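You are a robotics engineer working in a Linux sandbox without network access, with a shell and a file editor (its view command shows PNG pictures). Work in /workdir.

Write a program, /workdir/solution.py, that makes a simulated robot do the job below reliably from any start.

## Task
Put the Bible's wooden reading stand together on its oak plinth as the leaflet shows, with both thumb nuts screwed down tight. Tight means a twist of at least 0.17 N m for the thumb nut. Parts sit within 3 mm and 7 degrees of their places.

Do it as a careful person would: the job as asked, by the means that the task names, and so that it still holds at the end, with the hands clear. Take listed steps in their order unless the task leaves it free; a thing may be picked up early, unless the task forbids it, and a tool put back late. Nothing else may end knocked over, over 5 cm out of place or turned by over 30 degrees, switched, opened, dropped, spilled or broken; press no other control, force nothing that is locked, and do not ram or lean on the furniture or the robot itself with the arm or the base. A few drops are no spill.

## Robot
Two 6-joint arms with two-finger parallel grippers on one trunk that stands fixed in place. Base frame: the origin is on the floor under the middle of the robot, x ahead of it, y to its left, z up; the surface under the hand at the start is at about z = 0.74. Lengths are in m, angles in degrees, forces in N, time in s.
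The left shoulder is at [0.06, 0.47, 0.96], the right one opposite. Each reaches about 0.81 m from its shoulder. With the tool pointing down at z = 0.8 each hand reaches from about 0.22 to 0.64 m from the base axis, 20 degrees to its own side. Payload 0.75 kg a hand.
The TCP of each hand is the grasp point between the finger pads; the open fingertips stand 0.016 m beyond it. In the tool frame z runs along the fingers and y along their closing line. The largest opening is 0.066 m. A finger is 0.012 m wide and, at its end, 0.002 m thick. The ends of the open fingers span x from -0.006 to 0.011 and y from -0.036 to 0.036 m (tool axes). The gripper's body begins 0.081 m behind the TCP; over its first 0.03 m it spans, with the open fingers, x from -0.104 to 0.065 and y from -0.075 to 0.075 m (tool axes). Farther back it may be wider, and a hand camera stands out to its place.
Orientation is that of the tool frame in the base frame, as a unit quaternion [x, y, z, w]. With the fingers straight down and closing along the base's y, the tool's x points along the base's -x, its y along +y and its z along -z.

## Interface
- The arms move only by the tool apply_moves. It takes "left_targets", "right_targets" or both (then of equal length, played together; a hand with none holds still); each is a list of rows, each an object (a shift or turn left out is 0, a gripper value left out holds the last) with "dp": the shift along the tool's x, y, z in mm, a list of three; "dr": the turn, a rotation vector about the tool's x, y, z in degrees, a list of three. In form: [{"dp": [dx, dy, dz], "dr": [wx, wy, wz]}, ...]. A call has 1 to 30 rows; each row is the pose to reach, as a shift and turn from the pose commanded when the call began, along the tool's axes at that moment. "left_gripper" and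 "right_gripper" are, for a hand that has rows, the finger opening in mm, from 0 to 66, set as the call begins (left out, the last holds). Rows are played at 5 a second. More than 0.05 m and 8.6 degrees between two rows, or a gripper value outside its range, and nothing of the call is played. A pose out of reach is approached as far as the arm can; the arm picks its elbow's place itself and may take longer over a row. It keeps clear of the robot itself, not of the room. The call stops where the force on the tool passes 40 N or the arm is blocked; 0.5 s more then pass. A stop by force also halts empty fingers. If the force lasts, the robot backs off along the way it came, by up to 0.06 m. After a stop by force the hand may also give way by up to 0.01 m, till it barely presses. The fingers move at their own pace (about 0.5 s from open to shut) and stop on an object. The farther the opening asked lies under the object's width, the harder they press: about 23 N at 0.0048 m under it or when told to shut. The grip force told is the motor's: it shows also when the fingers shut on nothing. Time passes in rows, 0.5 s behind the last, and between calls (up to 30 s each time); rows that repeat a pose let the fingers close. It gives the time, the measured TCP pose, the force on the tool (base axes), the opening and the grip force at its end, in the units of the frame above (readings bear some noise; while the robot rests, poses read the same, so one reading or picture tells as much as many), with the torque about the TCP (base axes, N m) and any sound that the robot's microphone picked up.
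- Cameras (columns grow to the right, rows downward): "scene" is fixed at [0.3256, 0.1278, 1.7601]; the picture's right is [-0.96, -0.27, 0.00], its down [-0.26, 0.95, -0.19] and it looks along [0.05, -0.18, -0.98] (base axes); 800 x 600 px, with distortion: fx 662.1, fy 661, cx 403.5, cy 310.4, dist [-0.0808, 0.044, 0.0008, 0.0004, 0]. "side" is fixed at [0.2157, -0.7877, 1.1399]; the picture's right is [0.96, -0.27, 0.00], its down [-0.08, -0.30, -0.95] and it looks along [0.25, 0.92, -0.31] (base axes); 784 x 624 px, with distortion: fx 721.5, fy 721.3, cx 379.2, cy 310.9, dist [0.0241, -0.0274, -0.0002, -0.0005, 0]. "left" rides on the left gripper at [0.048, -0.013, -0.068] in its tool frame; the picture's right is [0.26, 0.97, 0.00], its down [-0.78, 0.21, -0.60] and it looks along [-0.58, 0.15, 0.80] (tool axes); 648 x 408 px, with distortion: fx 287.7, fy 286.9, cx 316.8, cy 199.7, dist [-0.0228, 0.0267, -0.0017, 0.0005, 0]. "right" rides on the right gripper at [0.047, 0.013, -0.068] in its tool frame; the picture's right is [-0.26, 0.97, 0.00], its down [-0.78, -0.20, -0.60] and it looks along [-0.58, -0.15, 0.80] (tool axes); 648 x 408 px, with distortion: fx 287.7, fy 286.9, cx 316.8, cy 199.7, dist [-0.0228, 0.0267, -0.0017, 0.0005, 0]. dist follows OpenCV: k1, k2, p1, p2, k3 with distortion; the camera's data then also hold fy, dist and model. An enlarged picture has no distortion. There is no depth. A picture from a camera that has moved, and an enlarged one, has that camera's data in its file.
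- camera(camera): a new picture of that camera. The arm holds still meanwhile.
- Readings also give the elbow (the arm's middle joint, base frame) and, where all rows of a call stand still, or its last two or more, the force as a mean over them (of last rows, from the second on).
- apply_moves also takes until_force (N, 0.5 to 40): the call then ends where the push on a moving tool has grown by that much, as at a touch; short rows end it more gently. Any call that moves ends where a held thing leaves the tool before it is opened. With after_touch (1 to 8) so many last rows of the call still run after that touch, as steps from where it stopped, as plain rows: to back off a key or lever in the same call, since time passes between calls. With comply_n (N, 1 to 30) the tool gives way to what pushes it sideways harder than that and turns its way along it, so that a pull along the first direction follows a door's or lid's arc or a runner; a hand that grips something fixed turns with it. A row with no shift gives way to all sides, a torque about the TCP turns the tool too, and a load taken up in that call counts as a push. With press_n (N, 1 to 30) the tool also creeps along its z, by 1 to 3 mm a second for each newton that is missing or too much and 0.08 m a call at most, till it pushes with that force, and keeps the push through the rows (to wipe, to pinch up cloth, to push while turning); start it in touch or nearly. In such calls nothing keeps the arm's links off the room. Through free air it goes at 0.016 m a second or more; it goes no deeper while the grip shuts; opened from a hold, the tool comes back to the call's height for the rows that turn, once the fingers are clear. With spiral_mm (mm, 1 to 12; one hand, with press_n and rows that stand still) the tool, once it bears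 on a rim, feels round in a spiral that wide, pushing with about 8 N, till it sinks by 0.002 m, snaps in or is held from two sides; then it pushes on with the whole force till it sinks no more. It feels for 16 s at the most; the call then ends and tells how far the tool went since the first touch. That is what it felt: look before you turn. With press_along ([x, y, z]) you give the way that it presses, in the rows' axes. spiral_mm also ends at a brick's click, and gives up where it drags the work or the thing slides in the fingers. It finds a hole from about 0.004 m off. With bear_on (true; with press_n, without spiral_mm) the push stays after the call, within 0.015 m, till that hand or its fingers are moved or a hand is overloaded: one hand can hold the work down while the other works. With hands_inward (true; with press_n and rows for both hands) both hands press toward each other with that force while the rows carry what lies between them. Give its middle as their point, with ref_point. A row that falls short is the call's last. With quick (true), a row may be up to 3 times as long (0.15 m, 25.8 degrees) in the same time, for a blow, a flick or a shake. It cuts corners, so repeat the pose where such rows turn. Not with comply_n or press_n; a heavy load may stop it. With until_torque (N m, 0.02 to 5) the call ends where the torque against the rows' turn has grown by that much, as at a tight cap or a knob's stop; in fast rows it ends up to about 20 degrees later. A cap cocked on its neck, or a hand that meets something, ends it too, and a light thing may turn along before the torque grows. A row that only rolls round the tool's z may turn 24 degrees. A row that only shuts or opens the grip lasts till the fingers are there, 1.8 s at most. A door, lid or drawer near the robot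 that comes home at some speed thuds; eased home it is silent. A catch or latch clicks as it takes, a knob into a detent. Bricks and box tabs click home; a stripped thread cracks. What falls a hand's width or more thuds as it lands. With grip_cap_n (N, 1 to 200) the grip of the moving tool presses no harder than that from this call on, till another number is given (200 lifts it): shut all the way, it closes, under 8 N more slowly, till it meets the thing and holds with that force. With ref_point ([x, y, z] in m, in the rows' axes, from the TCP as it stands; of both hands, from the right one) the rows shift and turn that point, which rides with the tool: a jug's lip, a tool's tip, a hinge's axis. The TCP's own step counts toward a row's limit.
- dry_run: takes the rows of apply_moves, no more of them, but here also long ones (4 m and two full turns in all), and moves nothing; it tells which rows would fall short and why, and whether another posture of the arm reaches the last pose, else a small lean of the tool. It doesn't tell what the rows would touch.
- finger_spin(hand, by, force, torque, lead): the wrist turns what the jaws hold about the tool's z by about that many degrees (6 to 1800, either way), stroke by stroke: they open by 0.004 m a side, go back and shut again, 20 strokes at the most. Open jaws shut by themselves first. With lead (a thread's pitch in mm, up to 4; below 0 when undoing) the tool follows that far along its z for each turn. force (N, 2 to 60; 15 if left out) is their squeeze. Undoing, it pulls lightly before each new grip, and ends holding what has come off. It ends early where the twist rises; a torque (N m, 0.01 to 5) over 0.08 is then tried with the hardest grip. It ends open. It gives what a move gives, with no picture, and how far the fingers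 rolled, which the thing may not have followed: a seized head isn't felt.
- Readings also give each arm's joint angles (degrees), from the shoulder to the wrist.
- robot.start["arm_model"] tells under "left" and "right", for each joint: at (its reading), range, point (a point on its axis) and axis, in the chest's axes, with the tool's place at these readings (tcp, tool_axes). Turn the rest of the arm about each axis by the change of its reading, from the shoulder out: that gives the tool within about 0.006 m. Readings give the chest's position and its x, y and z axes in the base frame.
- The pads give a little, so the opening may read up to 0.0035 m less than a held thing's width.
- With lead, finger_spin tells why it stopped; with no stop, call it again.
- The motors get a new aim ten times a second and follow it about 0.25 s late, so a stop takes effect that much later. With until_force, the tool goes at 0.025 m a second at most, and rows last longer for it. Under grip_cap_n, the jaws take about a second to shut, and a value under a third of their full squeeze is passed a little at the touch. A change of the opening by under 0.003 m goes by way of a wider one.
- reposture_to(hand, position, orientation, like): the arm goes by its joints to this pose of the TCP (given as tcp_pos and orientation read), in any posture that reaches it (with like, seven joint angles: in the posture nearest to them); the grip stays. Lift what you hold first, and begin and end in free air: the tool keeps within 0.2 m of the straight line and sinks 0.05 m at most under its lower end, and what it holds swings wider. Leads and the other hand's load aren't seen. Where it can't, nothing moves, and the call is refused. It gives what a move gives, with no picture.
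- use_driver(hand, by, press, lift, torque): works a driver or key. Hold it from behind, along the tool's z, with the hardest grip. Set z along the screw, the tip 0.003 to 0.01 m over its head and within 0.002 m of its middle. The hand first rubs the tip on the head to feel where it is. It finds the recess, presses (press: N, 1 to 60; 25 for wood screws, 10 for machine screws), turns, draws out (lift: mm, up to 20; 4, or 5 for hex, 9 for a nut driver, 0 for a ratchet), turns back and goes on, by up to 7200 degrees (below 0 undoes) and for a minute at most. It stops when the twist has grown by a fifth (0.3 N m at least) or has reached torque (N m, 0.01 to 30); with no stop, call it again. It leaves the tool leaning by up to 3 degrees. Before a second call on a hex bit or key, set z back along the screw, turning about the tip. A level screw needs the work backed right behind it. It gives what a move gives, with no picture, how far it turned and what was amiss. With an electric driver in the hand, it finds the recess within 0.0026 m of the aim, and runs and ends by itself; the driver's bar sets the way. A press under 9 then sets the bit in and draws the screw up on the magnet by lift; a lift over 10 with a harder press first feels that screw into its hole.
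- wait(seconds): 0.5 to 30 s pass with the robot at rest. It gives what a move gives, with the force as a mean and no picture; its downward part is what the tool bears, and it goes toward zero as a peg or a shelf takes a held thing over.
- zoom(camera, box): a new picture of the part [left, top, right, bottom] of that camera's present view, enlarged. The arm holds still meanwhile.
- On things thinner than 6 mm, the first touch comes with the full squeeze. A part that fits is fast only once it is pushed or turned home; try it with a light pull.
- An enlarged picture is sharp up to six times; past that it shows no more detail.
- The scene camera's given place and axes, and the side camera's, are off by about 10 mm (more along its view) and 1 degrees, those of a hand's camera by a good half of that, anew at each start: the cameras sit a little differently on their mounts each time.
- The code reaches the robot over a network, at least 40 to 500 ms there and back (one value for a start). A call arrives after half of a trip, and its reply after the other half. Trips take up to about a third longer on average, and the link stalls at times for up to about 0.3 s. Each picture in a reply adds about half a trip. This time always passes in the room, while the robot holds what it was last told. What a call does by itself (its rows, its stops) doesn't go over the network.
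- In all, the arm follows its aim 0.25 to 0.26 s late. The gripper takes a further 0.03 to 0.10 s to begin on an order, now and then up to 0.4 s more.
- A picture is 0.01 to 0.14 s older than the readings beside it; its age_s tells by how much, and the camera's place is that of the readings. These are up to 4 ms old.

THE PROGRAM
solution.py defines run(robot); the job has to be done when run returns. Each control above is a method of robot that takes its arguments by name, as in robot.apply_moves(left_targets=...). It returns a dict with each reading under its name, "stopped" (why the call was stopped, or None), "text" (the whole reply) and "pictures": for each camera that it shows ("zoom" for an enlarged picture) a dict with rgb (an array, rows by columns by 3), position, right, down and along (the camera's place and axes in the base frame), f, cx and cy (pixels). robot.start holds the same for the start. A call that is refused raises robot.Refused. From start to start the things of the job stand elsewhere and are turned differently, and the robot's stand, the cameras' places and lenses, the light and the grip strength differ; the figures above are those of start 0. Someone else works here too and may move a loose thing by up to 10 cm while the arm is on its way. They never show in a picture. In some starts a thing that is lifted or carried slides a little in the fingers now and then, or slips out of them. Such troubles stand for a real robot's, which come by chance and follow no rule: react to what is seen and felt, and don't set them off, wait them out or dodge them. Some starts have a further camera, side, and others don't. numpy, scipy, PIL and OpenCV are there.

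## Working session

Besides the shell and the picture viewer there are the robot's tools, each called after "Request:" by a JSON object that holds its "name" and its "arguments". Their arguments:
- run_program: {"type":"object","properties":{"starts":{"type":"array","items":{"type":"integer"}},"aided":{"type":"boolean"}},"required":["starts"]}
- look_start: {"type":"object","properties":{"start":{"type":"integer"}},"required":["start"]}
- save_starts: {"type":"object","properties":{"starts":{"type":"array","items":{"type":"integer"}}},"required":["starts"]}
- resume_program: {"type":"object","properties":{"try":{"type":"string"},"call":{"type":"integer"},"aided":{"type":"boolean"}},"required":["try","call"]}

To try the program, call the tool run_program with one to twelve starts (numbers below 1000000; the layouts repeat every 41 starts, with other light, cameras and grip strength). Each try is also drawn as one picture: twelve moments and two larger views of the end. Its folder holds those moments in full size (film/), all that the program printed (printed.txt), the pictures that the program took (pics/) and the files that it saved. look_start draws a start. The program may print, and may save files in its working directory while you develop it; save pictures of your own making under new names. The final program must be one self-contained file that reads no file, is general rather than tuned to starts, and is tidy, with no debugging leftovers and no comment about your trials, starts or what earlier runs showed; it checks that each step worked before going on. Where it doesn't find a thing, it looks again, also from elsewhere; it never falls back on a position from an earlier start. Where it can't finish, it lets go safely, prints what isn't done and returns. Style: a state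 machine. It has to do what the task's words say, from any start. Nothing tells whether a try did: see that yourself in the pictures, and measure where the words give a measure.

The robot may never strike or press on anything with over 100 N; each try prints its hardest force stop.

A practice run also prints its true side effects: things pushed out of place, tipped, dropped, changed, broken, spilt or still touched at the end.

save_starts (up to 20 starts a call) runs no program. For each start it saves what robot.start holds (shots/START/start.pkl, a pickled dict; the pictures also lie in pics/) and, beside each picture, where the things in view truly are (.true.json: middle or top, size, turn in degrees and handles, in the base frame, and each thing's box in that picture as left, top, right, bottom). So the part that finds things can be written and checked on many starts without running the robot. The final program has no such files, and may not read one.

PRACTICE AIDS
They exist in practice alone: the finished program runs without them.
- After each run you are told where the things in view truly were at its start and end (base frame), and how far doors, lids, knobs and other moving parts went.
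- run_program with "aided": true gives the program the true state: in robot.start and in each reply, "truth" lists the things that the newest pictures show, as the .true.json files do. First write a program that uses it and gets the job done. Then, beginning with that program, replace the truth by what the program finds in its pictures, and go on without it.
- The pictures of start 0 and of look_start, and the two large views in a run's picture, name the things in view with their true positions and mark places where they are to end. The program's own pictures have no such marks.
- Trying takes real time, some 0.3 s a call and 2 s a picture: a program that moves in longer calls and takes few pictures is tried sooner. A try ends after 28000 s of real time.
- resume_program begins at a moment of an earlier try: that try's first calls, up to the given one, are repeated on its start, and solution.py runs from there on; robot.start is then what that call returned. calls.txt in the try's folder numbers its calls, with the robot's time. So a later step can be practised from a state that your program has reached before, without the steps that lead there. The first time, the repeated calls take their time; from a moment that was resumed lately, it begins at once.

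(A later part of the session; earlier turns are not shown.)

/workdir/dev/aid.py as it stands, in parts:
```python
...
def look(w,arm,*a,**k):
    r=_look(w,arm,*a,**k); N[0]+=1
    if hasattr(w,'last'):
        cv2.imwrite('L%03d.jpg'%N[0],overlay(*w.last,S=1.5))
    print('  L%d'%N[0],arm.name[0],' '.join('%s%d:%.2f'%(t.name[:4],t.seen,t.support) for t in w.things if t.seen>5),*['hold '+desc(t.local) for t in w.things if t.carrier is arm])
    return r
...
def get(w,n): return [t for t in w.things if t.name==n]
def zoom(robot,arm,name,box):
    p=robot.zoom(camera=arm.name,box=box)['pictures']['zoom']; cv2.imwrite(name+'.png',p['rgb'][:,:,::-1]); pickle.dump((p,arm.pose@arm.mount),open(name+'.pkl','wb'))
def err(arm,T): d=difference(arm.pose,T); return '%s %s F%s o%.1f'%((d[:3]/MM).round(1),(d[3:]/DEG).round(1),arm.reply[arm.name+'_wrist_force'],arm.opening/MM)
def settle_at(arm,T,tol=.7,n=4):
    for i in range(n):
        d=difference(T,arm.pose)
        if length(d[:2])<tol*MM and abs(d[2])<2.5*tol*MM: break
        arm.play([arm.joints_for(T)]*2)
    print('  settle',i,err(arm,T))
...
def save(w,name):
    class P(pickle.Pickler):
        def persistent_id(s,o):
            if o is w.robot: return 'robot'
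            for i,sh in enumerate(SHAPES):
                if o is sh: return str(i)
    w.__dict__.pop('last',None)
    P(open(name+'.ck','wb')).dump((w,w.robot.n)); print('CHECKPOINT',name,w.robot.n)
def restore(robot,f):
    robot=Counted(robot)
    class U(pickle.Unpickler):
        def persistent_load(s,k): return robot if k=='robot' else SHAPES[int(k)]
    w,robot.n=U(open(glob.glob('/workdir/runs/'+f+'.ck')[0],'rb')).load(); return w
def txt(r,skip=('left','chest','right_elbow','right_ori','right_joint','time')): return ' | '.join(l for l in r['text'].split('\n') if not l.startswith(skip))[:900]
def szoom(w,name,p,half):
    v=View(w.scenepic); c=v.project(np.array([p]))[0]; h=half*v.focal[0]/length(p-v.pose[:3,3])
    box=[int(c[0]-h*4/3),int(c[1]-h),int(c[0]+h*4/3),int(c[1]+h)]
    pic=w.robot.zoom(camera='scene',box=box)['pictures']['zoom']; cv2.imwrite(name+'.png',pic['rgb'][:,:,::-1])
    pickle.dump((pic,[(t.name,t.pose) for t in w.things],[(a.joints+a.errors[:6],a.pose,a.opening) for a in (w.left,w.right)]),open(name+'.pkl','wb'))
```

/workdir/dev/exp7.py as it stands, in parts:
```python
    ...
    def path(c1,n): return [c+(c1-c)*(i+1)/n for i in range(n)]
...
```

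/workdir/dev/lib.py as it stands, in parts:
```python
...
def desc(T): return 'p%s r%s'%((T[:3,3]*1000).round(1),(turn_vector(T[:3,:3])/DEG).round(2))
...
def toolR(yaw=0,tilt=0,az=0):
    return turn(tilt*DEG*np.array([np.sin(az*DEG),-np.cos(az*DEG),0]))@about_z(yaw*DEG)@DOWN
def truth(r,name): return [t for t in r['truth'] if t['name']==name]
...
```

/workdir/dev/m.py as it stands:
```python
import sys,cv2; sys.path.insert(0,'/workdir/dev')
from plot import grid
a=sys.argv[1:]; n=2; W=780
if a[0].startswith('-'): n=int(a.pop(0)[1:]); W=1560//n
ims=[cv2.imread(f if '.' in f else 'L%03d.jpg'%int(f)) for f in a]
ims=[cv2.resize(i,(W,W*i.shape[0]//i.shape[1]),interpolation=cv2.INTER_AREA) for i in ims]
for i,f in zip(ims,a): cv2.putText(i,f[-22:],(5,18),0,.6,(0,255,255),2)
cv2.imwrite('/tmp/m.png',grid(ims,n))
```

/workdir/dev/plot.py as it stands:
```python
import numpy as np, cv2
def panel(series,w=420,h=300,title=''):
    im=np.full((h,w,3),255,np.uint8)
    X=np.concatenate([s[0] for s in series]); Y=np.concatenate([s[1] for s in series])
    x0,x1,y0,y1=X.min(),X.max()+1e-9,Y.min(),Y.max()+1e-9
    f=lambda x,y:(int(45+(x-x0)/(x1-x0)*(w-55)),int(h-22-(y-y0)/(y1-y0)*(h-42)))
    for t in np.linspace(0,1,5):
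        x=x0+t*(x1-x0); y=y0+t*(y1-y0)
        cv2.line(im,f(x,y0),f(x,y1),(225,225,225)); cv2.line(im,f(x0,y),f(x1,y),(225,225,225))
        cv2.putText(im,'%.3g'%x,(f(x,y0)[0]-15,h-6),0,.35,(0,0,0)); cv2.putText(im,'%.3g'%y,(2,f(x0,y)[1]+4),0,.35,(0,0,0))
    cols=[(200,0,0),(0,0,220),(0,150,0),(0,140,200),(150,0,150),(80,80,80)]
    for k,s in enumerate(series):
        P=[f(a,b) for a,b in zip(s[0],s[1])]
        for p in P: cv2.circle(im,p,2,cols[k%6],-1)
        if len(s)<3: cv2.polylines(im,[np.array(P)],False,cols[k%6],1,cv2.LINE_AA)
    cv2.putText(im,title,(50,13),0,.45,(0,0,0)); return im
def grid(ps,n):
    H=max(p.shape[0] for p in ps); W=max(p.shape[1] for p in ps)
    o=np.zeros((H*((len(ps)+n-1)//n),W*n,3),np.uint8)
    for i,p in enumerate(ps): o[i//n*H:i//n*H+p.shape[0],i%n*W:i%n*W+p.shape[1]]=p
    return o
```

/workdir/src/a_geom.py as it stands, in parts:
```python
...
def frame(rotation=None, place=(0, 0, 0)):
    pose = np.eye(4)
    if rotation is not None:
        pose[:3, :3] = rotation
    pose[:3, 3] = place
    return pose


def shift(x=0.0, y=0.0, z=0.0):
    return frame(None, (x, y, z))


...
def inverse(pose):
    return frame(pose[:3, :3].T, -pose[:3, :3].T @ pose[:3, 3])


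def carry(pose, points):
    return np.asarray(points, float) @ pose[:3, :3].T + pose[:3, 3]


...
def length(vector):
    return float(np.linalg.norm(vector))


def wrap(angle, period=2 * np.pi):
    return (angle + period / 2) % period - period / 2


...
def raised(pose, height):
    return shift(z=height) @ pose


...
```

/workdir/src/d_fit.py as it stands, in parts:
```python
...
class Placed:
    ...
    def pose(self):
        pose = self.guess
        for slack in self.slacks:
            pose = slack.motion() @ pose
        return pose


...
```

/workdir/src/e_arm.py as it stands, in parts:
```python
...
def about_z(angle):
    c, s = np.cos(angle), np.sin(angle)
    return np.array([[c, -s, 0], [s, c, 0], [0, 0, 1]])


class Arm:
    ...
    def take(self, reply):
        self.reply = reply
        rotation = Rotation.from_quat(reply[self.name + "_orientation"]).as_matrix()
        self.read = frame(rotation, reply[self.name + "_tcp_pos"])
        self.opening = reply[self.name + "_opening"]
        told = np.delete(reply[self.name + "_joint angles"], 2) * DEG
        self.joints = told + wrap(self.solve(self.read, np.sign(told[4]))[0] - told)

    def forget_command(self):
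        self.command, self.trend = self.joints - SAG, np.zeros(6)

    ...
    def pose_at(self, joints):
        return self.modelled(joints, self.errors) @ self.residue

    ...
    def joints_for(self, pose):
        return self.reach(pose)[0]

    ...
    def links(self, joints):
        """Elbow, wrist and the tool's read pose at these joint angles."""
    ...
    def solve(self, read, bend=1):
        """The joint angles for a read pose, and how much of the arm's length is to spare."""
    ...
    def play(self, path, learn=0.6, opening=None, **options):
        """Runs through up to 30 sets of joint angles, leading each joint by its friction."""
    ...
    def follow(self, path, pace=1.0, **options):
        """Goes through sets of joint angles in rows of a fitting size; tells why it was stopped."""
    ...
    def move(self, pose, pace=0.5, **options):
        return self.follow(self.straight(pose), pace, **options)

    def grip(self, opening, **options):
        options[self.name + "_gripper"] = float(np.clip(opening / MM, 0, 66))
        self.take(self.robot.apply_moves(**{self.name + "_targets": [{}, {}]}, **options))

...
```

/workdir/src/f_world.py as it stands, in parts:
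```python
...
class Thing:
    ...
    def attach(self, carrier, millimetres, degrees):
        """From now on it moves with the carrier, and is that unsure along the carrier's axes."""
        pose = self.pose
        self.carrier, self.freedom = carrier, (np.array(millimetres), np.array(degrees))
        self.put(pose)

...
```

Request:
{"name": "resume_program", "arguments": {"try": "014_start37", "call": 28, "aided": true}}

```text
start 37: the program ran to its end; ended at 97 s after 43 calls; force stops 0; side effects: st ledge is still touched; picture: runs/015_start37/film.png
truly, at the start (base frame, m): oak plinth middle [0.504, -0.172, 0.762], turned -92.0 degrees; notched side middle [0.578, 0.078, 0.816], turned -90.0 degrees; page peg middle [0.549, 0.143, 0.775], turned -90.0 degrees; notched side middle [0.578, 0.018, 0.816], turned -90.0 degrees; page peg middle [0.605, 0.143, 0.775], turned -90.0 degrees; round rail middle [0.281, 0.107, 0.748], turned -88.0 degrees; round rail middle [0.381, 0.176, 0.76], turned -108.0 degrees; round rail middle [0.427, 0.162, 0.76], turned -108.0 degrees; ledge bar middle [0.355, -0.163, 0.747], turned -103.0 degrees; thumb nut middle [0.272, -0.116, 0.747], turned -44.0 degrees; thumb nut middle [0.242, 0.143, 0.747], turned 105.0 degrees; rail cradle middle [0.381, 0.176, 0.75], turned -108.0 degrees; bronze altar middle [0.303, 0.359, 0.758], turned -97.0 degrees; wash basin middle [0.377, 0.359, 0.757], turned -90.0 degrees; pillar middle [0.454, 0.359, 0.786], turned -90.0 degrees; basin rest middle [0.377, 0.359, 0.747], turned -90.0 degrees
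truly, at the end (base frame, m): oak plinth middle [0.497, -0.178, 0.762], turned -91.0 degrees; notched side middle [0.578, 0.078, 0.816], turned -90.0 degrees; page peg middle [0.549, 0.143, 0.775], turned -90.0 degrees; notched side middle [0.578, 0.018, 0.816], turned -90.0 degrees; page peg middle [0.605, 0.143, 0.775], turned -90.0 degrees; round rail middle [0.281, 0.107, 0.748], turned -88.0 degrees; round rail middle [0.381, 0.176, 0.76], turned -108.0 degrees; round rail middle [0.427, 0.162, 0.76], turned -108.0 degrees; ledge bar middle [0.438, -0.179, 0.798], turned -91.0 degrees; thumb nut middle [0.272, -0.116, 0.747], turned -44.0 degrees; thumb nut middle [0.242, 0.143, 0.747], turned 105.0 degrees; tin lid middle [0.565, -0.39, 0.749], turned 90.0 degrees; lampstand middle [0.34, 0.49, 0.767], turned -84.0 degrees; bread table middle [0.34, 0.56, 0.758], turned -94.0 degrees; basin foot middle [0.34, 0.425, 0.754], turned -90.0 degrees; bronze altar middle [0.303, 0.359, 0.758], turned -97.0 degrees
ide61:0.54 ledg139:0.88 crad63:0.65 hold p[ 0.2  0.  17.2] r[179.09   0.35  -7.85]
TRY 5 1 p[ 5.7  0.2 26.6] r[-0.14 -0.07 -0.05]
63.5 right_tcp_pos: [0.4449, -0.1695, 0.7744] | right_wrist_force: [-2.5, -1.3, 1.4] | right_mean force: [-9.36, -6.66, 7.76] | right_wrist_torque: [0.24, -0.32, -0.03] | right_opening: 0.0374 | right_grip_force: 22.0 | right joints allow a turn about the tool's z of: [230.0, -120.0] | the right tool went since the first touch: [0.0017, 0.0035, -0.025] | stopped in row 2 (right hand): it sank and bears again, or is held from two sides; the commanded pose is now the measured one
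   -> p[2.3 1.5 1.4] r[-1.48 -0.53 -0.16]
  L6 r plin111:0.94 side14:0.43 side31:0.34 ledg134:0.83 crad43:0.68 hold p[-0.5 -0.1 17.4] r[179.63   0.19  -6.99]
p[1.5 0.8 0.7] r[-0.81  0.14  0.04]
  L7 r plin82:0.97 side52:0.59 peg9:0.94 side60:0.54 ledg140:0.88 crad64:0.65 hold p[ 0.1 -0.  17.2] r[179.41   0.18  -6.8 ]
TRY 2 3 p[ 2.7  2.  26.3] r[-0.03  0.13  0.1 ]
75.5 right_tcp_pos: [0.444, -0.1704, 0.7748] | right_wrist_force: [-3.2, -1.9, 0.5] | right_mean force: [-3.59, -2.66, 8.67] | right_wrist_torque: [0.26, -0.14, -0.01] | right_opening: 0.0374 | right_grip_force: 22.5 | right joints allow a turn about the tool's z of: [220.0, -120.0] | the right tool went since the first touch: [-0.001, -0.0006, -0.0235] | stopped in row 2 (right hand): it sank and bears again, or is held from two sides; the commanded pose is now the measured one
   -> p[3.3 0.8 1.3] r[-0.23 -0.56 -0.24]
  L8 r plin114:0.92 side17:0.23 side29:0.31 ledg136:0.81 crad33:0.72 hold p[-0.6 -0.1 17.3] r[179.78   0.03  -5.77]
p[2.2 0.3 0.7] r[ 0.25  0.24 -0.19]
  L9 r plin48:0.99 side38:0.51 side54:0.54 ledg140:0.87 crad56:0.64 hold p[ 0.1  0.  17. ] r[179.28   0.04  -5.61]
TRY -1 -1 p[ 0.5 -2.7 26. ] r[-0.26 -0.32 -0.16]
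94.9 right_tcp_pos: [0.44, -0.1755, 0.7751] | right_wrist_force: [-2.2, -2.0, 1.3] | right_mean force: [0.21, 0.61, 9.76] | right_wrist_torque: [0.19, -0.07, -0.04] | right_opening: 0.0374 | right_grip_force: 22.1 | right joints allow a turn about the tool's z of: [220.0, -120.0] | the right tool went since the first touch: [-0.0006, -0.0089, -0.0244] | stopped in row 2 (right hand): it sank and bears again, or is held from two sides; the commanded pose is now the measured one
   -> p[ 8.4 -1.4  1.2] r[0.86 0.26 0.38]
  L10 r plin86:0.92 side11:0.04 side28:0.30 ledg126:0.72 crad30:0.61 hold p[ 0.1  1.  13.5] r[179.19   0.23  -8.  ]
p[ 3.5 -2.2  5. ] r[ 0.8  -1.52 -1.01]
```

```bash
cd /workdir/runs/015_start37; grep -v '^  L' printed.txt | sed 's/right_wrist_force.*| the right tool//' | cut -c1-260 | head -9; python3 ../../dev/m.py scene.png s1.png s2.png film/08*
```

```text
TRY 0 0 p[ 0.2  0.1 27.6] r[ 0.15  0.02 -0.09]
42.1 right_tcp_pos: [0.4459, -0.1668, 0.7752] |  went since the first touch: [0.0004, -0.001, -0.025] | stopped in row 2 (right hand): it sank and bears again, or is held from two sides; the commanded pose is now the measured one
   -> p[1.3 0.7 0.3] r[-0.89 -0.2  -0.09]
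p[ 0.4 -0.   0.6] r[-0.48  0.12 -0.15]
TRY 2 -2 p[ 3.3 -3.  26.6] r[-0.39 -0.35  0.07]
51.6 right_tcp_pos: [0.4441, -0.1671, 0.7894] |  went since the first touch: [0.0016, 0.0015, -0.0111] | stopped in row 2 (right hand): it sank and bears again, or is held from two sides; the commanded pose is now the measured one
   -> p[ 1.5 -1.4 15. ] r[-0.15 -0.65 -0.49]
p[ 2.2 -1.4 14.9] r[-0.17 -6.35 -0.79]
TRY 5 1 p[ 5.7  0.2 26.6] r[-0.14 -0.07 -0.05]
```

View /tmp/m.png

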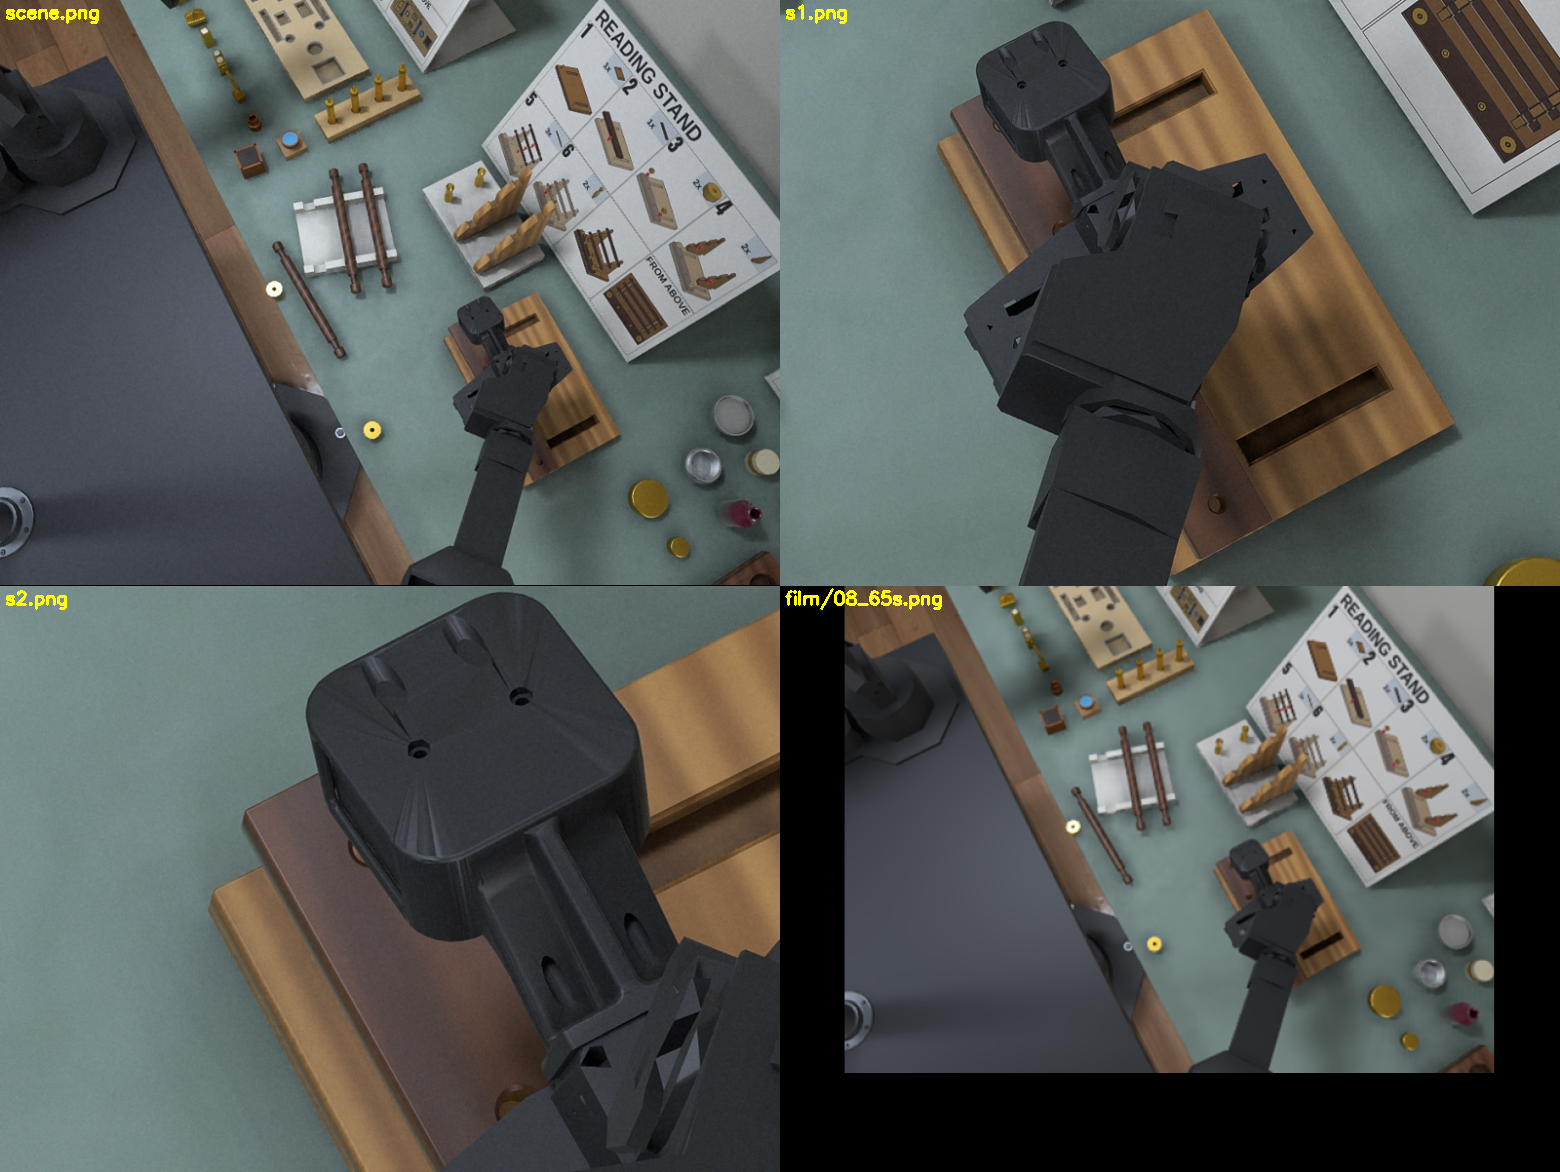

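```bash
cd /workdir; cat >> dev/aid.py <<'E'
def short(r):
    t=txt(r).split(' | '); return '%.0fs '%r['time_s']+' | '.join(l for l in t if not any(k in l for k in('tcp_pos','wrist_force','allow a turn','grip_force'))).replace('right_','').replace('the commanded pose is now the measured one','')
def spiral(arm,n=8,mm=4,**k):
    r=arm.robot.apply_moves(**{arm.name+'_targets':[{},{}]},press_n=n,spiral_mm=mm,**k); arm.take(r); arm.forget_command(); print(short(r)); return r
E
cat > solution.py <<'E'
import sys; sys.path.insert(0,'/workdir/dev')
from aid import *
def run(robot):
    w=restore(robot,'014_start37/ledge'); R,L=w.right,w.left; robot=w.robot
    w.scenepic=robot.camera(camera='scene')['pictures']['scene']
    P=get(w,'plinth')[0]; le=get(w,'ledge')[0]
    tgt=lambda h,x=1.5,y=.5:raised(P.pose@shift(x*MM,-.058+y*MM,.018),h*MM)@inverse(le.local)
    for h in(32,30.5,29,27.5): R.play([R.joints_for(tgt(h))]*2)
    spiral(R)
    R.grip(.056); le.attach(P,(1,1,1),(.5,.5,.5)); R.move(raised(R.pose,.06)); w.look(R); print(desc(le.local))
    nut=min(get(w,'nut'),key=lambda t:t.pose[1,3])
    def NG(T,yaw=20): return frame(toolR(yaw),T[:3,3]+[0,0,.021])
    R.follow([R.joints_for(raised(NG(nut.pose),.06))],opening=.046); w.look(R)
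    szoom(w,'s1',P.pose[:3,3],.15); szoom(w,'s2',carry(P.pose,(.1,-.05,.03)),.03)
    R.move(raised(NG(nut.pose),.02)); w.look(R)
    R.move(NG(nut.pose)); settle_at(R,NG(nut.pose),.6); w.look(R)
    R.grip(0); nut.attach(R,(1.5,1,1.5),(1,2,0)); nut.local[1,3]=0; w.look(R); print(err(R,NG(nut.pose)))
    R.move(raised(R.pose,.07)); w.look(R)
    def tgt(h):
        Rm=toolR(20); p=carry(P.pose,(.102,-.058,.044+h*MM)); return frame(Rm,p-Rm@nut.local[:3,3])
    rel=lambda:desc(inverse(P.pose@shift(.102,-.058,.044))@nut.pose)
    R.move(tgt(20)); w.look(R); R.move(tgt(7)); w.look(R); zoom(robot,R,'zn3',[220,60,420,186]); save(w,'nut')
    for h in(5,3.5,2): R.play([R.joints_for(tgt(h))]*2); print(h,rel())
    spiral(R,6,3); print(rel())
    w.look(R); zoom(robot,R,'zn4',[220,60,420,186]); print(rel())
    for i in range(3):
        r=robot.finger_spin(hand='right',by=1800,force=15,torque=.25,lead=1.0); R.take(r); R.forget_command()
        print(short(r)); print(err(R,tgt(0)))
        nut.attach(P,(1,1,4),(1,1,0)); w.look(R); print(rel()); zoom(robot,R,'zs%d'%i,[220,60,420,186])
    R.move(raised(R.pose,.08))
E
```

```text
(no output)
```

Request:
{"name": "resume_program", "arguments": {"try": "014_start37", "call": 28, "aided": true}}

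```text
start 37: the program ran to its end; ended at 147 s after 44 calls; force stops 0; side effects: none; picture: runs/016_start37/film.png
truly, at the start (base frame, m): oak plinth middle [0.504, -0.172, 0.762], turned -92.0 degrees; notched side middle [0.578, 0.078, 0.816], turned -90.0 degrees; page peg middle [0.549, 0.143, 0.775], turned -90.0 degrees; notched side middle [0.578, 0.018, 0.816], turned -90.0 degrees; page peg middle [0.605, 0.143, 0.775], turned -90.0 degrees; round rail middle [0.281, 0.107, 0.748], turned -88.0 degrees; round rail middle [0.381, 0.176, 0.76], turned -108.0 degrees; round rail middle [0.427, 0.162, 0.76], turned -108.0 degrees; ledge bar middle [0.355, -0.163, 0.747], turned -103.0 degrees; thumb nut middle [0.272, -0.116, 0.747], turned -44.0 degrees; thumb nut middle [0.242, 0.143, 0.747], turned 105.0 degrees; rail cradle middle [0.381, 0.176, 0.75], turned -108.0 degrees; bronze altar middle [0.303, 0.359, 0.758], turned -97.0 degrees; wash basin middle [0.377, 0.359, 0.757], turned -90.0 degrees; pillar middle [0.454, 0.359, 0.786], turned -90.0 degrees; basin rest middle [0.377, 0.359, 0.747], turned -90.0 degrees
truly, at the end (base frame, m): oak plinth middle [0.502, -0.175, 0.762], turned -92.0 degrees; notched side middle [0.578, 0.078, 0.816], turned -90.0 degrees; page peg middle [0.549, 0.143, 0.775], turned -90.0 degrees; notched side middle [0.578, 0.018, 0.816], turned -90.0 degrees; page peg middle [0.605, 0.143, 0.775], turned -90.0 degrees; round rail middle [0.281, 0.107, 0.748], turned -88.0 degrees; round rail middle [0.381, 0.176, 0.76], turned -108.0 degrees; round rail middle [0.427, 0.162, 0.76], turned -108.0 degrees; ledge bar middle [0.445, -0.173, 0.766], turned -92.0 degrees; thumb nut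 middle [0.44, -0.275, 0.786], turned 174.0 degrees; thumb nut middle [0.242, 0.143, 0.747], turned 105.0 degrees; tin lid middle [0.565, -0.39, 0.749], turned 90.0 degrees; flask cap middle [0.565, -0.465, 0.748], turned 90.0 degrees; lampstand middle [0.34, 0.49, 0.767], turned -84.0 degrees; bread tin middle [0.655, -0.39, 0.755], turned -90.0 degrees; bread table middle [0.34, 0.56, 0.758], turned -94.0 degrees
41s mean force: [-1.24, 0.19, 7.89] | wrist_torque: [0.3, -0.12, 0.0] | opening: 0.0374 | the right tool went since the first touch: [-0.0003, -0.0003, -0.0244] | stopped in row 2 (right hand): it sank and bears again, or is held from two sides; 
  L1 r plin202:0.92 side64:0.63 peg15:0.96 side81:0.48 rail48:0.73 ledg178:0.78 nut9:0.90 crad144:0.74
p[  1.5 -57.1  18.7] r[ 0.04  0.29 -0.08]
  L2 r plin196:0.79 side10:0.34 side61:0.35 rail73:0.80 ledg136:0.87 nut61:0.86
  L3 r plin68:0.88 ledg29:0.88 nut69:0.83
  settle 2 [-0.1 -0.3 -0.1] [-0.2 -0.2 -0. ] F[0.1, 1.0, 4.2] o46.4
  L4 r plin71:0.88 nut72:0.82
  L5 r plin38:0.91 nut39:0.93 hold p[-2.  -0.3 20.8] r[-95.25 152.07  -0.33]
[-1.9 -0.4 -0.2] [0.1 0.2 0.2] F[0.8, 1.2, 2.6] o23.8
  L6 r plin177:0.80 side13:0.56 rail103:0.84 ledg103:0.86 nut40:0.92 hold p[-2.3 -0.4 21.1] r[-95.09 151.82  -0.32]
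  L7 r plin179:0.82 ledg137:0.51 nut39:0.77 hold p[-2.1 -0.4 20.8] r[-94.98 151.65  -0.34]
  L8 r plin171:0.83 ledg110:0.44 nut39:0.82 hold p[-1.9 -0.4 20.7] r[-95.05 151.75  -0.14]
CHECKPOINT nut 56
5 p[-0.8 -0.5  5.5] r[ 0.8  -0.31 48.41]
3.5 p[-1.1  0.5  3.5] r[ 1.06 -0.26 48.38]
2 p[-0.6  0.3  1.9] r[ 0.78 -0.44 48.5 ]
84s mean force: [0.84, 1.5, 9.41] | wrist_torque: [0.09, -0.25, 0.04] | opening: 0.0218 | the right tool went since the first touch: [0.0007, -0.0001, -0.0091]
p[  0.6   1.6 -13. ] r[ 0.38 -0.69 48.18]
  L9 r plin154:0.84 ledg88:0.33 nut35:0.85 hold p[-2.5 -0.5 12.5] r[-94.65 151.1   -1.15]
p[-0.5  1.1 -5.4] r[ 1.55 -0.69 48.03]
139s mean force: [-0.54, -1.12, 0.22] | wrist_torque: [-0.11, -0.13, -0.03] | opening: 0.0363 | fingers rolled: 141.0 | strokes: 3 | stopped: the grip shut on nothing
[ 5.9 -3.  -6.2] [  -2.     1.5 -157.8] F[0.0, -1.9, 0.2] o36.3
  L10 r plin30:0.90 ledg89:0.51 nut52:0.86
p[ 0.5  0.1 -5. ] r[  -0.28   -2.84 -109.7 ]
142s mean force: [-0.58, -1.19, 0.33] | wrist_torque: [-0.07, -0.14, -0.09] | opening: 0.0363 | fingers rolled: 0.0 | strokes: 0 | stopped: the jaws are shut, and hold nothing
[-70.  -94.5 -32.9] [  -1.8    1.8 -157.8] F[0.3, -0.9, 0.5] o36.3
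  L11 r plin30:0.93 ledg90:0.51 nut52:0.86
p[ 0.   0.2 -4.4] r[  -0.02   -2.36 -109.71]
144s mean force: [-0.5, -1.26, 0.45] | wrist_torque: [-0.05, -0.13, -0.07] | opening: 0.0363 | fingers rolled: 0.0 | strokes: 0 | stopped: the jaws are shut, and hold nothing
[-69.7 -93.9 -33.1] [  -1.7    1.8 -157.7] F[0.2, -1.4, -0.3] o36.3
  L12 r plin30:0.94 ledg90:0.52 nut52:0.87
p[-0.1  0.3 -4.3] r[   0.16   -2.03 -109.72]
```

```bash
cd /workdir/runs/016_start37; cut -c1-330 printed.txt; python3 ../../dev/m.py -3 s2.png zn3.png zn4.png zs0.png zs1.png zs2.png
```

```text
41s mean force: [-1.24, 0.19, 7.89] | wrist_torque: [0.3, -0.12, 0.0] | opening: 0.0374 | the right tool went since the first touch: [-0.0003, -0.0003, -0.0244] | stopped in row 2 (right hand): it sank and bears again, or is held from two sides; 
  L1 r plin202:0.92 side64:0.63 peg15:0.96 side81:0.48 rail48:0.73 ledg178:0.78 nut9:0.90 crad144:0.74
p[  1.5 -57.1  18.7] r[ 0.04  0.29 -0.08]
  L2 r plin196:0.79 side10:0.34 side61:0.35 rail73:0.80 ledg136:0.87 nut61:0.86
  L3 r plin68:0.88 ledg29:0.88 nut69:0.83
  settle 2 [-0.1 -0.3 -0.1] [-0.2 -0.2 -0. ] F[0.1, 1.0, 4.2] o46.4
  L4 r plin71:0.88 nut72:0.82
  L5 r plin38:0.91 nut39:0.93 hold p[-2.  -0.3 20.8] r[-95.25 152.07  -0.33]
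[-1.9 -0.4 -0.2] [0.1 0.2 0.2] F[0.8, 1.2, 2.6] o23.8
  L6 r plin177:0.80 side13:0.56 rail103:0.84 ledg103:0.86 nut40:0.92 hold p[-2.3 -0.4 21.1] r[-95.09 151.82  -0.32]
  L7 r plin179:0.82 ledg137:0.51 nut39:0.77 hold p[-2.1 -0.4 20.8] r[-94.98 151.65  -0.34]
  L8 r plin171:0.83 ledg110:0.44 nut39:0.82 hold p[-1.9 -0.4 20.7] r[-95.05 151.75  -0.14]
CHECKPOINT nut 56
5 p[-0.8 -0.5  5.5] r[ 0.8  -0.31 48.41]
3.5 p[-1.1  0.5  3.5] r[ 1.06 -0.26 48.38]
2 p[-0.6  0.3  1.9] r[ 0.78 -0.44 48.5 ]
84s mean force: [0.84, 1.5, 9.41] | wrist_torque: [0.09, -0.25, 0.04] | opening: 0.0218 | the right tool went since the first touch: [0.0007, -0.0001, -0.0091]
p[  0.6   1.6 -13. ] r[ 0.38 -0.69 48.18]
  L9 r plin154:0.84 ledg88:0.33 nut35:0.85 hold p[-2.5 -0.5 12.5] r[-94.65 151.1   -1.15]
p[-0.5  1.1 -5.4] r[ 1.55 -0.69 48.03]
139s mean force: [-0.54, -1.12, 0.22] | wrist_torque: [-0.11, -0.13, -0.03] | opening: 0.0363 | fingers rolled: 141.0 | strokes: 3 | stopped: the grip shut on nothing
[ 5.9 -3.  -6.2] [  -2.     1.5 -157.8] F[0.0, -1.9, 0.2] o36.3
  L10 r plin30:0.90 ledg89:0.51 nut52:0.86
p[ 0.5  0.1 -5. ] r[  -0.28   -2.84 -109.7 ]
142s mean force: [-0.58, -1.19, 0.33] | wrist_torque: [-0.07, -0.14, -0.09] | opening: 0.0363 | fingers rolled: 0.0 | strokes: 0 | stopped: the jaws are shut, and hold nothing
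[-70.  -94.5 -32.9] [  -1.8    1.8 -157.8] F[0.3, -0.9, 0.5] o36.3
  L11 r plin30:0.93 ledg90:0.51 nut52:0.86
p[ 0.   0.2 -4.4] r[  -0.02   -2.36 -109.71]
144s mean force: [-0.5, -1.26, 0.45] | wrist_torque: [-0.05, -0.13, -0.07] | opening: 0.0363 | fingers rolled: 0.0 | strokes: 0 | stopped: the jaws are shut, and hold nothing
[-69.7 -93.9 -33.1] [  -1.7    1.8 -157.7] F[0.2, -1.4, -0.3] o36.3
  L12 r plin30:0.94 ledg90:0.52 nut52:0.87
p[-0.1  0.3 -4.3] r[   0.16   -2.03 -109.72]
```

View /tmp/m.png

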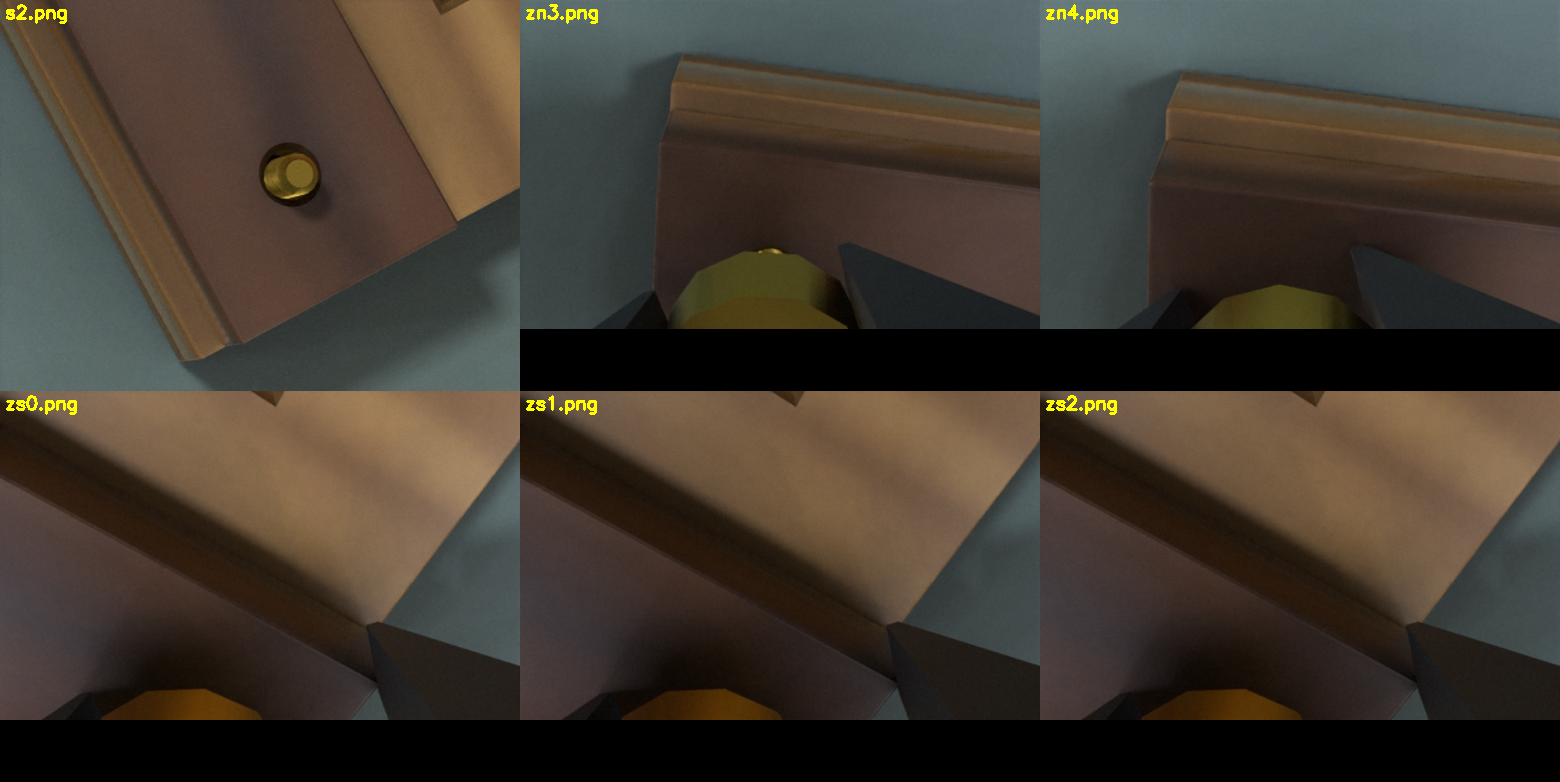

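```bash
cd /workdir; cat > solution.py <<'E'
import sys; sys.path.insert(0,'/workdir/dev')
from aid import *
def run(robot):
    w=restore(robot,'016_start37/nut'); R,L=w.right,w.left; robot=w.robot
    P=get(w,'plinth')[0]; le=get(w,'ledge')[0]; nut=[t for t in w.things if t.carrier is R][0]
    def tgt(h):
        Rm=toolR(20); p=carry(P.pose,(.102,-.058,.044+h*MM)); return frame(Rm,p-Rm@nut.local[:3,3])
    rel=lambda:desc(inverse(P.pose@shift(.102,-.058,.044))@nut.pose)
    for h in(5,3.5,2): R.play([R.joints_for(tgt(h))]*2); print(h,rel())
    for h in(0,-2,-4,-6,-8): R.play([R.joints_for(tgt(h))]*2,learn=0); print(h,rel(),R.reply['right_wrist_force'])
    R.grip(.036); nut.attach(P,(.5,.5,3),(1,1,0)); w.look(R); print(rel())
    def at(roll,dz=0):
        q=R.joints_for(frame(toolR(0),carry(P.pose,(.102,-.058,nut.local[2,3]+.021+dz)))); q[5]=roll*DEG; return q
    print(R.joints/DEG)
    for i in range(9):
        R.follow([at(-165)],pace=3,quick=True)
        for k in range(3):
            if length(R.pose[:2,3]-R.pose_at(at(-165))[:2,3])<.6*MM: break
            R.play([at(-165)]*2)
        w.look(R); print(i,rel(),err(R,R.pose_at(at(-165))))
        if i==0: save(w,'spin')
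        R.grip(0); print('   shut',err(R,R.pose_at(at(-165))),R.reply['right_wrist_torque'])
        for a0 in (-165,-55,55):
            st=R.play([at(a0+22*k) for k in range(1,6)],learn=0,until_torque=.2); print('   ',R.joints[5].round(2),err(R,R.pose_at(at(a0+110))),R.reply['right_wrist_torque'],st)
            if st: break
        R.grip(.036)
        if st: break
    R.move(raised(R.pose,.02)); w.look(R); print(rel())
E
```

```text
(no output)
```

Request:
{"name": "resume_program", "arguments": {"try": "016_start37", "call": 56}}

```text
start 37: the program crashed; ended at 78 s after 14 calls; force stops 0; side effects: st nut0 is still touched; picture: runs/017_start37/film.png
truly, at the start (base frame, m): oak plinth middle [0.504, -0.172, 0.762], turned -92.0 degrees; notched side middle [0.578, 0.078, 0.816], turned -90.0 degrees; page peg middle [0.549, 0.143, 0.775], turned -90.0 degrees; notched side middle [0.578, 0.018, 0.816], turned -90.0 degrees; page peg middle [0.605, 0.143, 0.775], turned -90.0 degrees; round rail middle [0.281, 0.107, 0.748], turned -88.0 degrees; round rail middle [0.381, 0.176, 0.76], turned -108.0 degrees; round rail middle [0.427, 0.162, 0.76], turned -108.0 degrees; ledge bar middle [0.355, -0.163, 0.747], turned -103.0 degrees; thumb nut middle [0.272, -0.116, 0.747], turned -44.0 degrees; thumb nut middle [0.242, 0.143, 0.747], turned 105.0 degrees; rail cradle middle [0.381, 0.176, 0.75], turned -108.0 degrees; bronze altar middle [0.303, 0.359, 0.758], turned -97.0 degrees; wash basin middle [0.377, 0.359, 0.757], turned -90.0 degrees; pillar middle [0.454, 0.359, 0.786], turned -90.0 degrees; basin rest middle [0.377, 0.359, 0.747], turned -90.0 degrees
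truly, at the end (base frame, m): oak plinth middle [0.504, -0.172, 0.762], turned -92.0 degrees; notched side middle [0.578, 0.078, 0.816], turned -90.0 degrees; page peg middle [0.549, 0.143, 0.775], turned -90.0 degrees; notched side middle [0.578, 0.018, 0.816], turned -90.0 degrees; page peg middle [0.605, 0.143, 0.775], turned -90.0 degrees; round rail middle [0.281, 0.107, 0.748], turned -88.0 degrees; round rail middle [0.381, 0.176, 0.76], turned -108.0 degrees; round rail middle [0.427, 0.162, 0.76], turned -108.0 degrees; ledge bar middle [0.447, -0.17, 0.766], turned -92.0 degrees; thumb nut middle [0.442, -0.272, 0.787], turned -45.0 degrees; thumb nut middle [0.242, 0.143, 0.747], turned 105.0 degrees; tin lid middle [0.565, -0.39, 0.749], turned 90.0 degrees; flask cap middle [0.565, -0.465, 0.748], turned 90.0 degrees; bread tin middle [0.655, -0.39, 0.755], turned -90.0 degrees; lampstand middle [0.34, 0.49, 0.767], turned -84.0 degrees; bread table middle [0.34, 0.56, 0.758], turned -94.0 degrees
5 p[-0.6 -0.4  5.4] r[ 0.8  -0.31 48.41]
3.5 p[-1.1  0.2  3.4] r[ 0.95 -0.24 48.39]
2 p[-0.5  0.   1.4] r[ 0.67 -0.42 48.5 ]
0 p[-0.5  1.2  1.3] r[ 1.   -0.51 48.15] [2.8, 2.2, 3.9]
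-2 p[-0.1  1.5  0.1] r[ 1.09 -0.66 48.25] [2.1, 1.0, 5.6]
-4 p[-0.1  1.7 -0.1] r[ 1.27 -0.46 48.34] [-1.3, -0.8, 8.8]
-6 p[-0.1  1.  -3.9] r[ 0.93 -0.4  48.33] [-1.7, -1.9, 8.7]
-8 p[-0.1  1.1 -3.9] r[ 0.93 -0.4  48.33] [-3.3, -2.5, 11.9]
  L1 r plin204:0.86 ledg98:0.35 nut71:0.81
p[ 0.1  0.6 -4.9] r[ 1.4  -0.91 48.3 ]
[ 29.197  29.691 101.078  -4.364  48.391   7.668]
  L2 r plin23:0.94 ledg125:0.49 nut69:0.80
0 p[-0.3  0.9 -3.8] r[ 0.14 -0.27 48.31] [ 0.7 -0.3 -1.7] [-0.1  0.4 -0.2] F[-1.4, -0.2, 0.1] o35.9
CHECKPOINT spin 68
   shut [ 0.9 -0.2 -1.5] [-0.1  0.4 -0.2] F[-8.2, -5.2, -0.5] o24.2 [0.15, -0.3, 0.02]
Traceback (most recent call last):
  File "solution.py", line 24, in run
    st=R.play([at(a0+22*k) for k in range(1,6)],learn=0,until_torque=.2); print('   ',R.joints[5].round(2),err(R,R.pose_at(at(a0+110))),R.reply['right_wrist_torque'],st)
  File "<string>", line 706, in play
  File "/workdir/dev/aid.py", line 36, in g
    s.n+=1; return f(**a)
                   ~^^^^^
Refused: row 1 steps farther than a row can; nothing moved
```

```bash
cd /workdir; cat >> dev/aid.py <<'E'
def roll(arm,to,step=23,sink=0,**k):
    d=to*DEG-arm.command[5]; n=max(1,int(np.ceil(abs(d)/DEG/step)))
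    rows=[{'dr':[0,0,-arm.side*d/DEG*(i+1)/n],'dp':[0,0,sink*(i+1)/n]} for i in range(n)]
    r=arm.robot.apply_moves(**{arm.name+'_targets':rows},**k); arm.take(r)
    if r['stopped']: arm.forget_command()
    else:
        T=arm.links(arm.command)[2]@frame(about_z(-arm.side*d),(0,0,sink*MM)); q=arm.solve(T)[0]; q[5]=to*DEG+wrap(q[5]-to*DEG); arm.command=q
    return r
E
cat > solution.py <<'E'
import sys; sys.path.insert(0,'/workdir/dev')
from aid import *
def run(robot):
    w=restore(robot,'017_start37/spin'); R,L=w.right,w.left; robot=w.robot
    P=get(w,'plinth')[0]; le=get(w,'ledge')[0]; nut=[t for t in get(w,'nut') if t.carrier is P][0]
    rel=lambda:desc(inverse(P.pose@shift(.102,-.058,.044))@nut.pose)
    def at(roll,dz=0):
        q=R.joints_for(frame(toolR(0),carry(P.pose,(.102,-.058,nut.local[2,3]+.021+dz)))); q[5]=roll*DEG; return q
    e=lambda:err(R,R.pose_at(at(R.joints[5]/DEG)))
    for i in range(9):
        R.grip(0); print('   shut',e(),R.reply['right_wrist_torque'])
        for a in (0,165):
            r=roll(R,a,until_torque=.2); st=r['stopped']; print('   ',(R.joints[5]/DEG).round(),e(),R.reply['right_wrist_torque'],st)
            if st: break
        R.grip(.036)
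        if st: break
        roll(R,-165)
        for k in range(3):
            if length(R.pose[:2,3]-R.pose_at(at(-165))[:2,3])<.6*MM: break
            R.play([at(-165)]*2)
        w.look(R); print(i,rel(),e()); save(w,'spin%d'%i)
    R.move(raised(R.pose,.02)); w.look(R); print(rel())
E
```

```text
(no output)
```

Request:
{"name": "resume_program", "arguments": {"try": "017_start37", "call": 68}}

```text
start 37: the program ran to its end; ended at 174 s after 59 calls; force stops 0; side effects: none; picture: runs/018_start37/film.png
truly, at the start (base frame, m): oak plinth middle [0.504, -0.172, 0.762], turned -92.0 degrees; notched side middle [0.578, 0.078, 0.816], turned -90.0 degrees; page peg middle [0.549, 0.143, 0.775], turned -90.0 degrees; notched side middle [0.578, 0.018, 0.816], turned -90.0 degrees; page peg middle [0.605, 0.143, 0.775], turned -90.0 degrees; round rail middle [0.281, 0.107, 0.748], turned -88.0 degrees; round rail middle [0.381, 0.176, 0.76], turned -108.0 degrees; round rail middle [0.427, 0.162, 0.76], turned -108.0 degrees; ledge bar middle [0.355, -0.163, 0.747], turned -103.0 degrees; thumb nut middle [0.272, -0.116, 0.747], turned -44.0 degrees; thumb nut middle [0.242, 0.143, 0.747], turned 105.0 degrees; rail cradle middle [0.381, 0.176, 0.75], turned -108.0 degrees; bronze altar middle [0.303, 0.359, 0.758], turned -97.0 degrees; wash basin middle [0.377, 0.359, 0.757], turned -90.0 degrees; pillar middle [0.454, 0.359, 0.786], turned -90.0 degrees; basin rest middle [0.377, 0.359, 0.747], turned -90.0 degrees
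truly, at the end (base frame, m): oak plinth middle [0.501, -0.172, 0.762], turned -94.0 degrees; notched side middle [0.578, 0.078, 0.816], turned -90.0 degrees; page peg middle [0.549, 0.143, 0.775], turned -90.0 degrees; notched side middle [0.578, 0.018, 0.816], turned -90.0 degrees; page peg middle [0.605, 0.143, 0.775], turned -90.0 degrees; round rail middle [0.281, 0.107, 0.748], turned -88.0 degrees; round rail middle [0.381, 0.176, 0.76], turned -108.0 degrees; round rail middle [0.427, 0.162, 0.76], turned -108.0 degrees; ledge bar middle [0.443, -0.167, 0.766], turned -94.0 degrees; thumb nut middle [0.435, -0.27, 0.78], turned -124.0 degrees; thumb nut middle [0.242, 0.143, 0.747], turned 105.0 degrees; tin lid middle [0.565, -0.39, 0.749], turned 90.0 degrees; flask cap middle [0.565, -0.465, 0.748], turned 90.0 degrees; bread tin middle [0.655, -0.39, 0.755], turned -90.0 degrees; lampstand middle [0.34, 0.49, 0.767], turned -84.0 degrees; bread table middle [0.34, 0.56, 0.758], turned -94.0 degrees
.2] F[-0.7, 0.6, -0.1] o24.2 [-0.13, -0.05, 0.08] None
    165.0 [-1.4 -1.8  1.2] [-0.   0.4 -0.4] F[0.7, -0.1, 0.4] o23.8 [-0.23, 0.2, -0.03] None
  L2 r plin24:0.96 ledg127:0.48 nut71:0.85
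1 p[-0.4  0.7 -5.2] r[-0.6   0.45 48.31] [1.2 0.4 0.3] [ 0.1 -0.1 -0.1] F[-1.7, -1.7, -0.9] o35.9
CHECKPOINT spin1 86
   shut [1.5 0.6 0.3] [ 0.3 -0.  -0.4] F[-1.4, -0.9, 0.4] o23.8 [-0.18, -0.11, 0.09]
    -0.0 [1.  0.6 0.5] [ 0.1  0.  -0.2] F[-7.2, -5.1, -0.2] o23.8 [0.15, -0.3, 0.0] None
    164.0 [0.2 1.4 0.6] [ 0.1  0.2 -0.1] F[-2.8, -1.6, 0.0] o23.8 [-0.1, 0.03, 0.1] None
  L3 r plin22:0.96 ledg127:0.49 nut66:0.87
2 p[-0.3  0.7 -6. ] r[-0.88  0.26 48.31] [ 0.4 -1.4  1. ] [ 0.  -0.1 -0.2] F[-6.2, -2.5, 2.6] o35.9
CHECKPOINT spin2 95
   shut [ 0.5 -0.9  0.8] [-0.  -0.1 -0. ] F[-8.1, -3.9, 3.4] o23.8 [0.26, -0.22, -0.01]
    -0.0 [ 1.  -0.3  0.3] [-0.2 -0.3  0.3] F[-3.3, -1.9, 0.8] o23.4 [-0.17, 0.11, 0.08] None
    165.0 [-0.7 -1.7 -0.3] [-0.2  0.3 -0.1] F[0.8, 1.1, 7.6] o23.4 [-0.07, 0.21, -0.02] None
  L4 r plin23:0.96 ledg125:0.48 nut71:0.87
3 p[-0.4  0.6 -7. ] r[-1.    0.22 48.31] [0.6 1.2 0.6] [ 0.1 -0.  -0. ] F[6.0, 2.9, -2.1] o35.5
CHECKPOINT spin3 103
   shut [0.4 0.8 0.7] [ 0.   0.2 -0.1] F[-1.6, -2.4, 0.0] o23.4 [0.1, -0.38, 0.09]
    -0.0 [0.4 0.8 0.6] [-0.1 -0.   0.1] F[4.0, 2.3, 1.1] o23.4 [-0.25, 0.25, -0.03] None
    165.0 [0.1 1.2 0.6] [ 0.1  0.2 -0.1] F[-2.0, -1.6, 0.5] o23.4 [-0.04, -0.08, 0.01] None
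  L5 r plin24:0.97 ledg124:0.51 nut66:0.84
4 p[-0.3  0.7 -7.8] r[-0.99  0.14 48.31] [ 1.1 -1.9  0.8] [-0.1 -0.  -0.2] F[10.0, 5.9, -7.1] o36.3
CHECKPOINT spin4 112
   shut [ 0.9 -1.7  0.8] [-0.1 -0.  -0.2] F[12.6, 6.7, -2.0] o23.4 [-0.04, 0.35, -0.01]
    -0.0 [-0.  -1.4  0.9] [-0.  -0.1 -0.1] F[5.7, 4.7, -2.6] o23.4 [-0.05, -0.1, 0.07] None
    164.0 [ 0.3 -2.5  1.1] [-0.1  0.  -0.2] F[7.6, 4.6, 0.1] o23.4 [-0.19, 0.31, -0.03] None
  L6 r plin21:0.97 ledg123:0.49 nut70:0.86
5 p[-0.5  0.6 -8.8] r[-1.05  0.31 48.31] [-1.4  1.9  0. ] [-0.1  0.3  0.2] F[-2.1, -2.1, -4.0] o36.3
CHECKPOINT spin5 121
   shut [-0.7  1.   0.2] [-0.3  0.3  0.3] F[-5.7, -3.5, 0.4] o23.4 [0.14, -0.3, 0.01]
    -0.0 [-1.2  3.2  0.6] [-0.1  0.   0.6] F[-2.6, -1.2, -0.5] o23.4 [0.22, -0.04, -0.03] None
    107.0 [-0.2  2.4  0.9] [ 0.1 -0.   0.2] F[1.1, 1.4, 0.4] o23.8 [-0.11, -0.01, -0.2] stopped in row 6 (right hand): the torque grew by the amount asked; the commanded pose is now the measured one
  L7 r plin104:0.86 ledg50:0.52 nut67:0.89
p[ -0.5   0.1 -10.6] r[-0.97 -0.64 48.3 ]
```

```bash
cd /workdir; cat > solution.py <<'E'
import sys; sys.path.insert(0,'/workdir/dev')
from aid import *
def run(robot):
    w=restore(robot,'018_start37/spin5'); R,L=w.right,w.left; robot=w.robot
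    P=get(w,'plinth')[0]; le=get(w,'ledge')[0]; nut=[t for t in get(w,'nut') if t.carrier is P][0]
    R.grip(0); print(R.reply['right_grip_force'])
    roll(R,50)
    for a in list(range(56,150,5))+[140,135,130,125,120,115]:
        r=roll(R,a); pl=truth(robot.camera(camera='scene'),'oak plinth')[0] if a%3==0 else None
        print(a,(R.joints[5]/DEG).round(1),r['right_wrist_torque'],r['right_wrist_force'],r['right_opening'],r['right_grip_force'],pl and (pl['centre'],pl['yaw']),[l for l in r['text'].split('\n') if 'sound' in l or 'hear' in l])
    R.grip(.036); R.move(raised(R.pose,.02))
E
```

```text
(no output)
```

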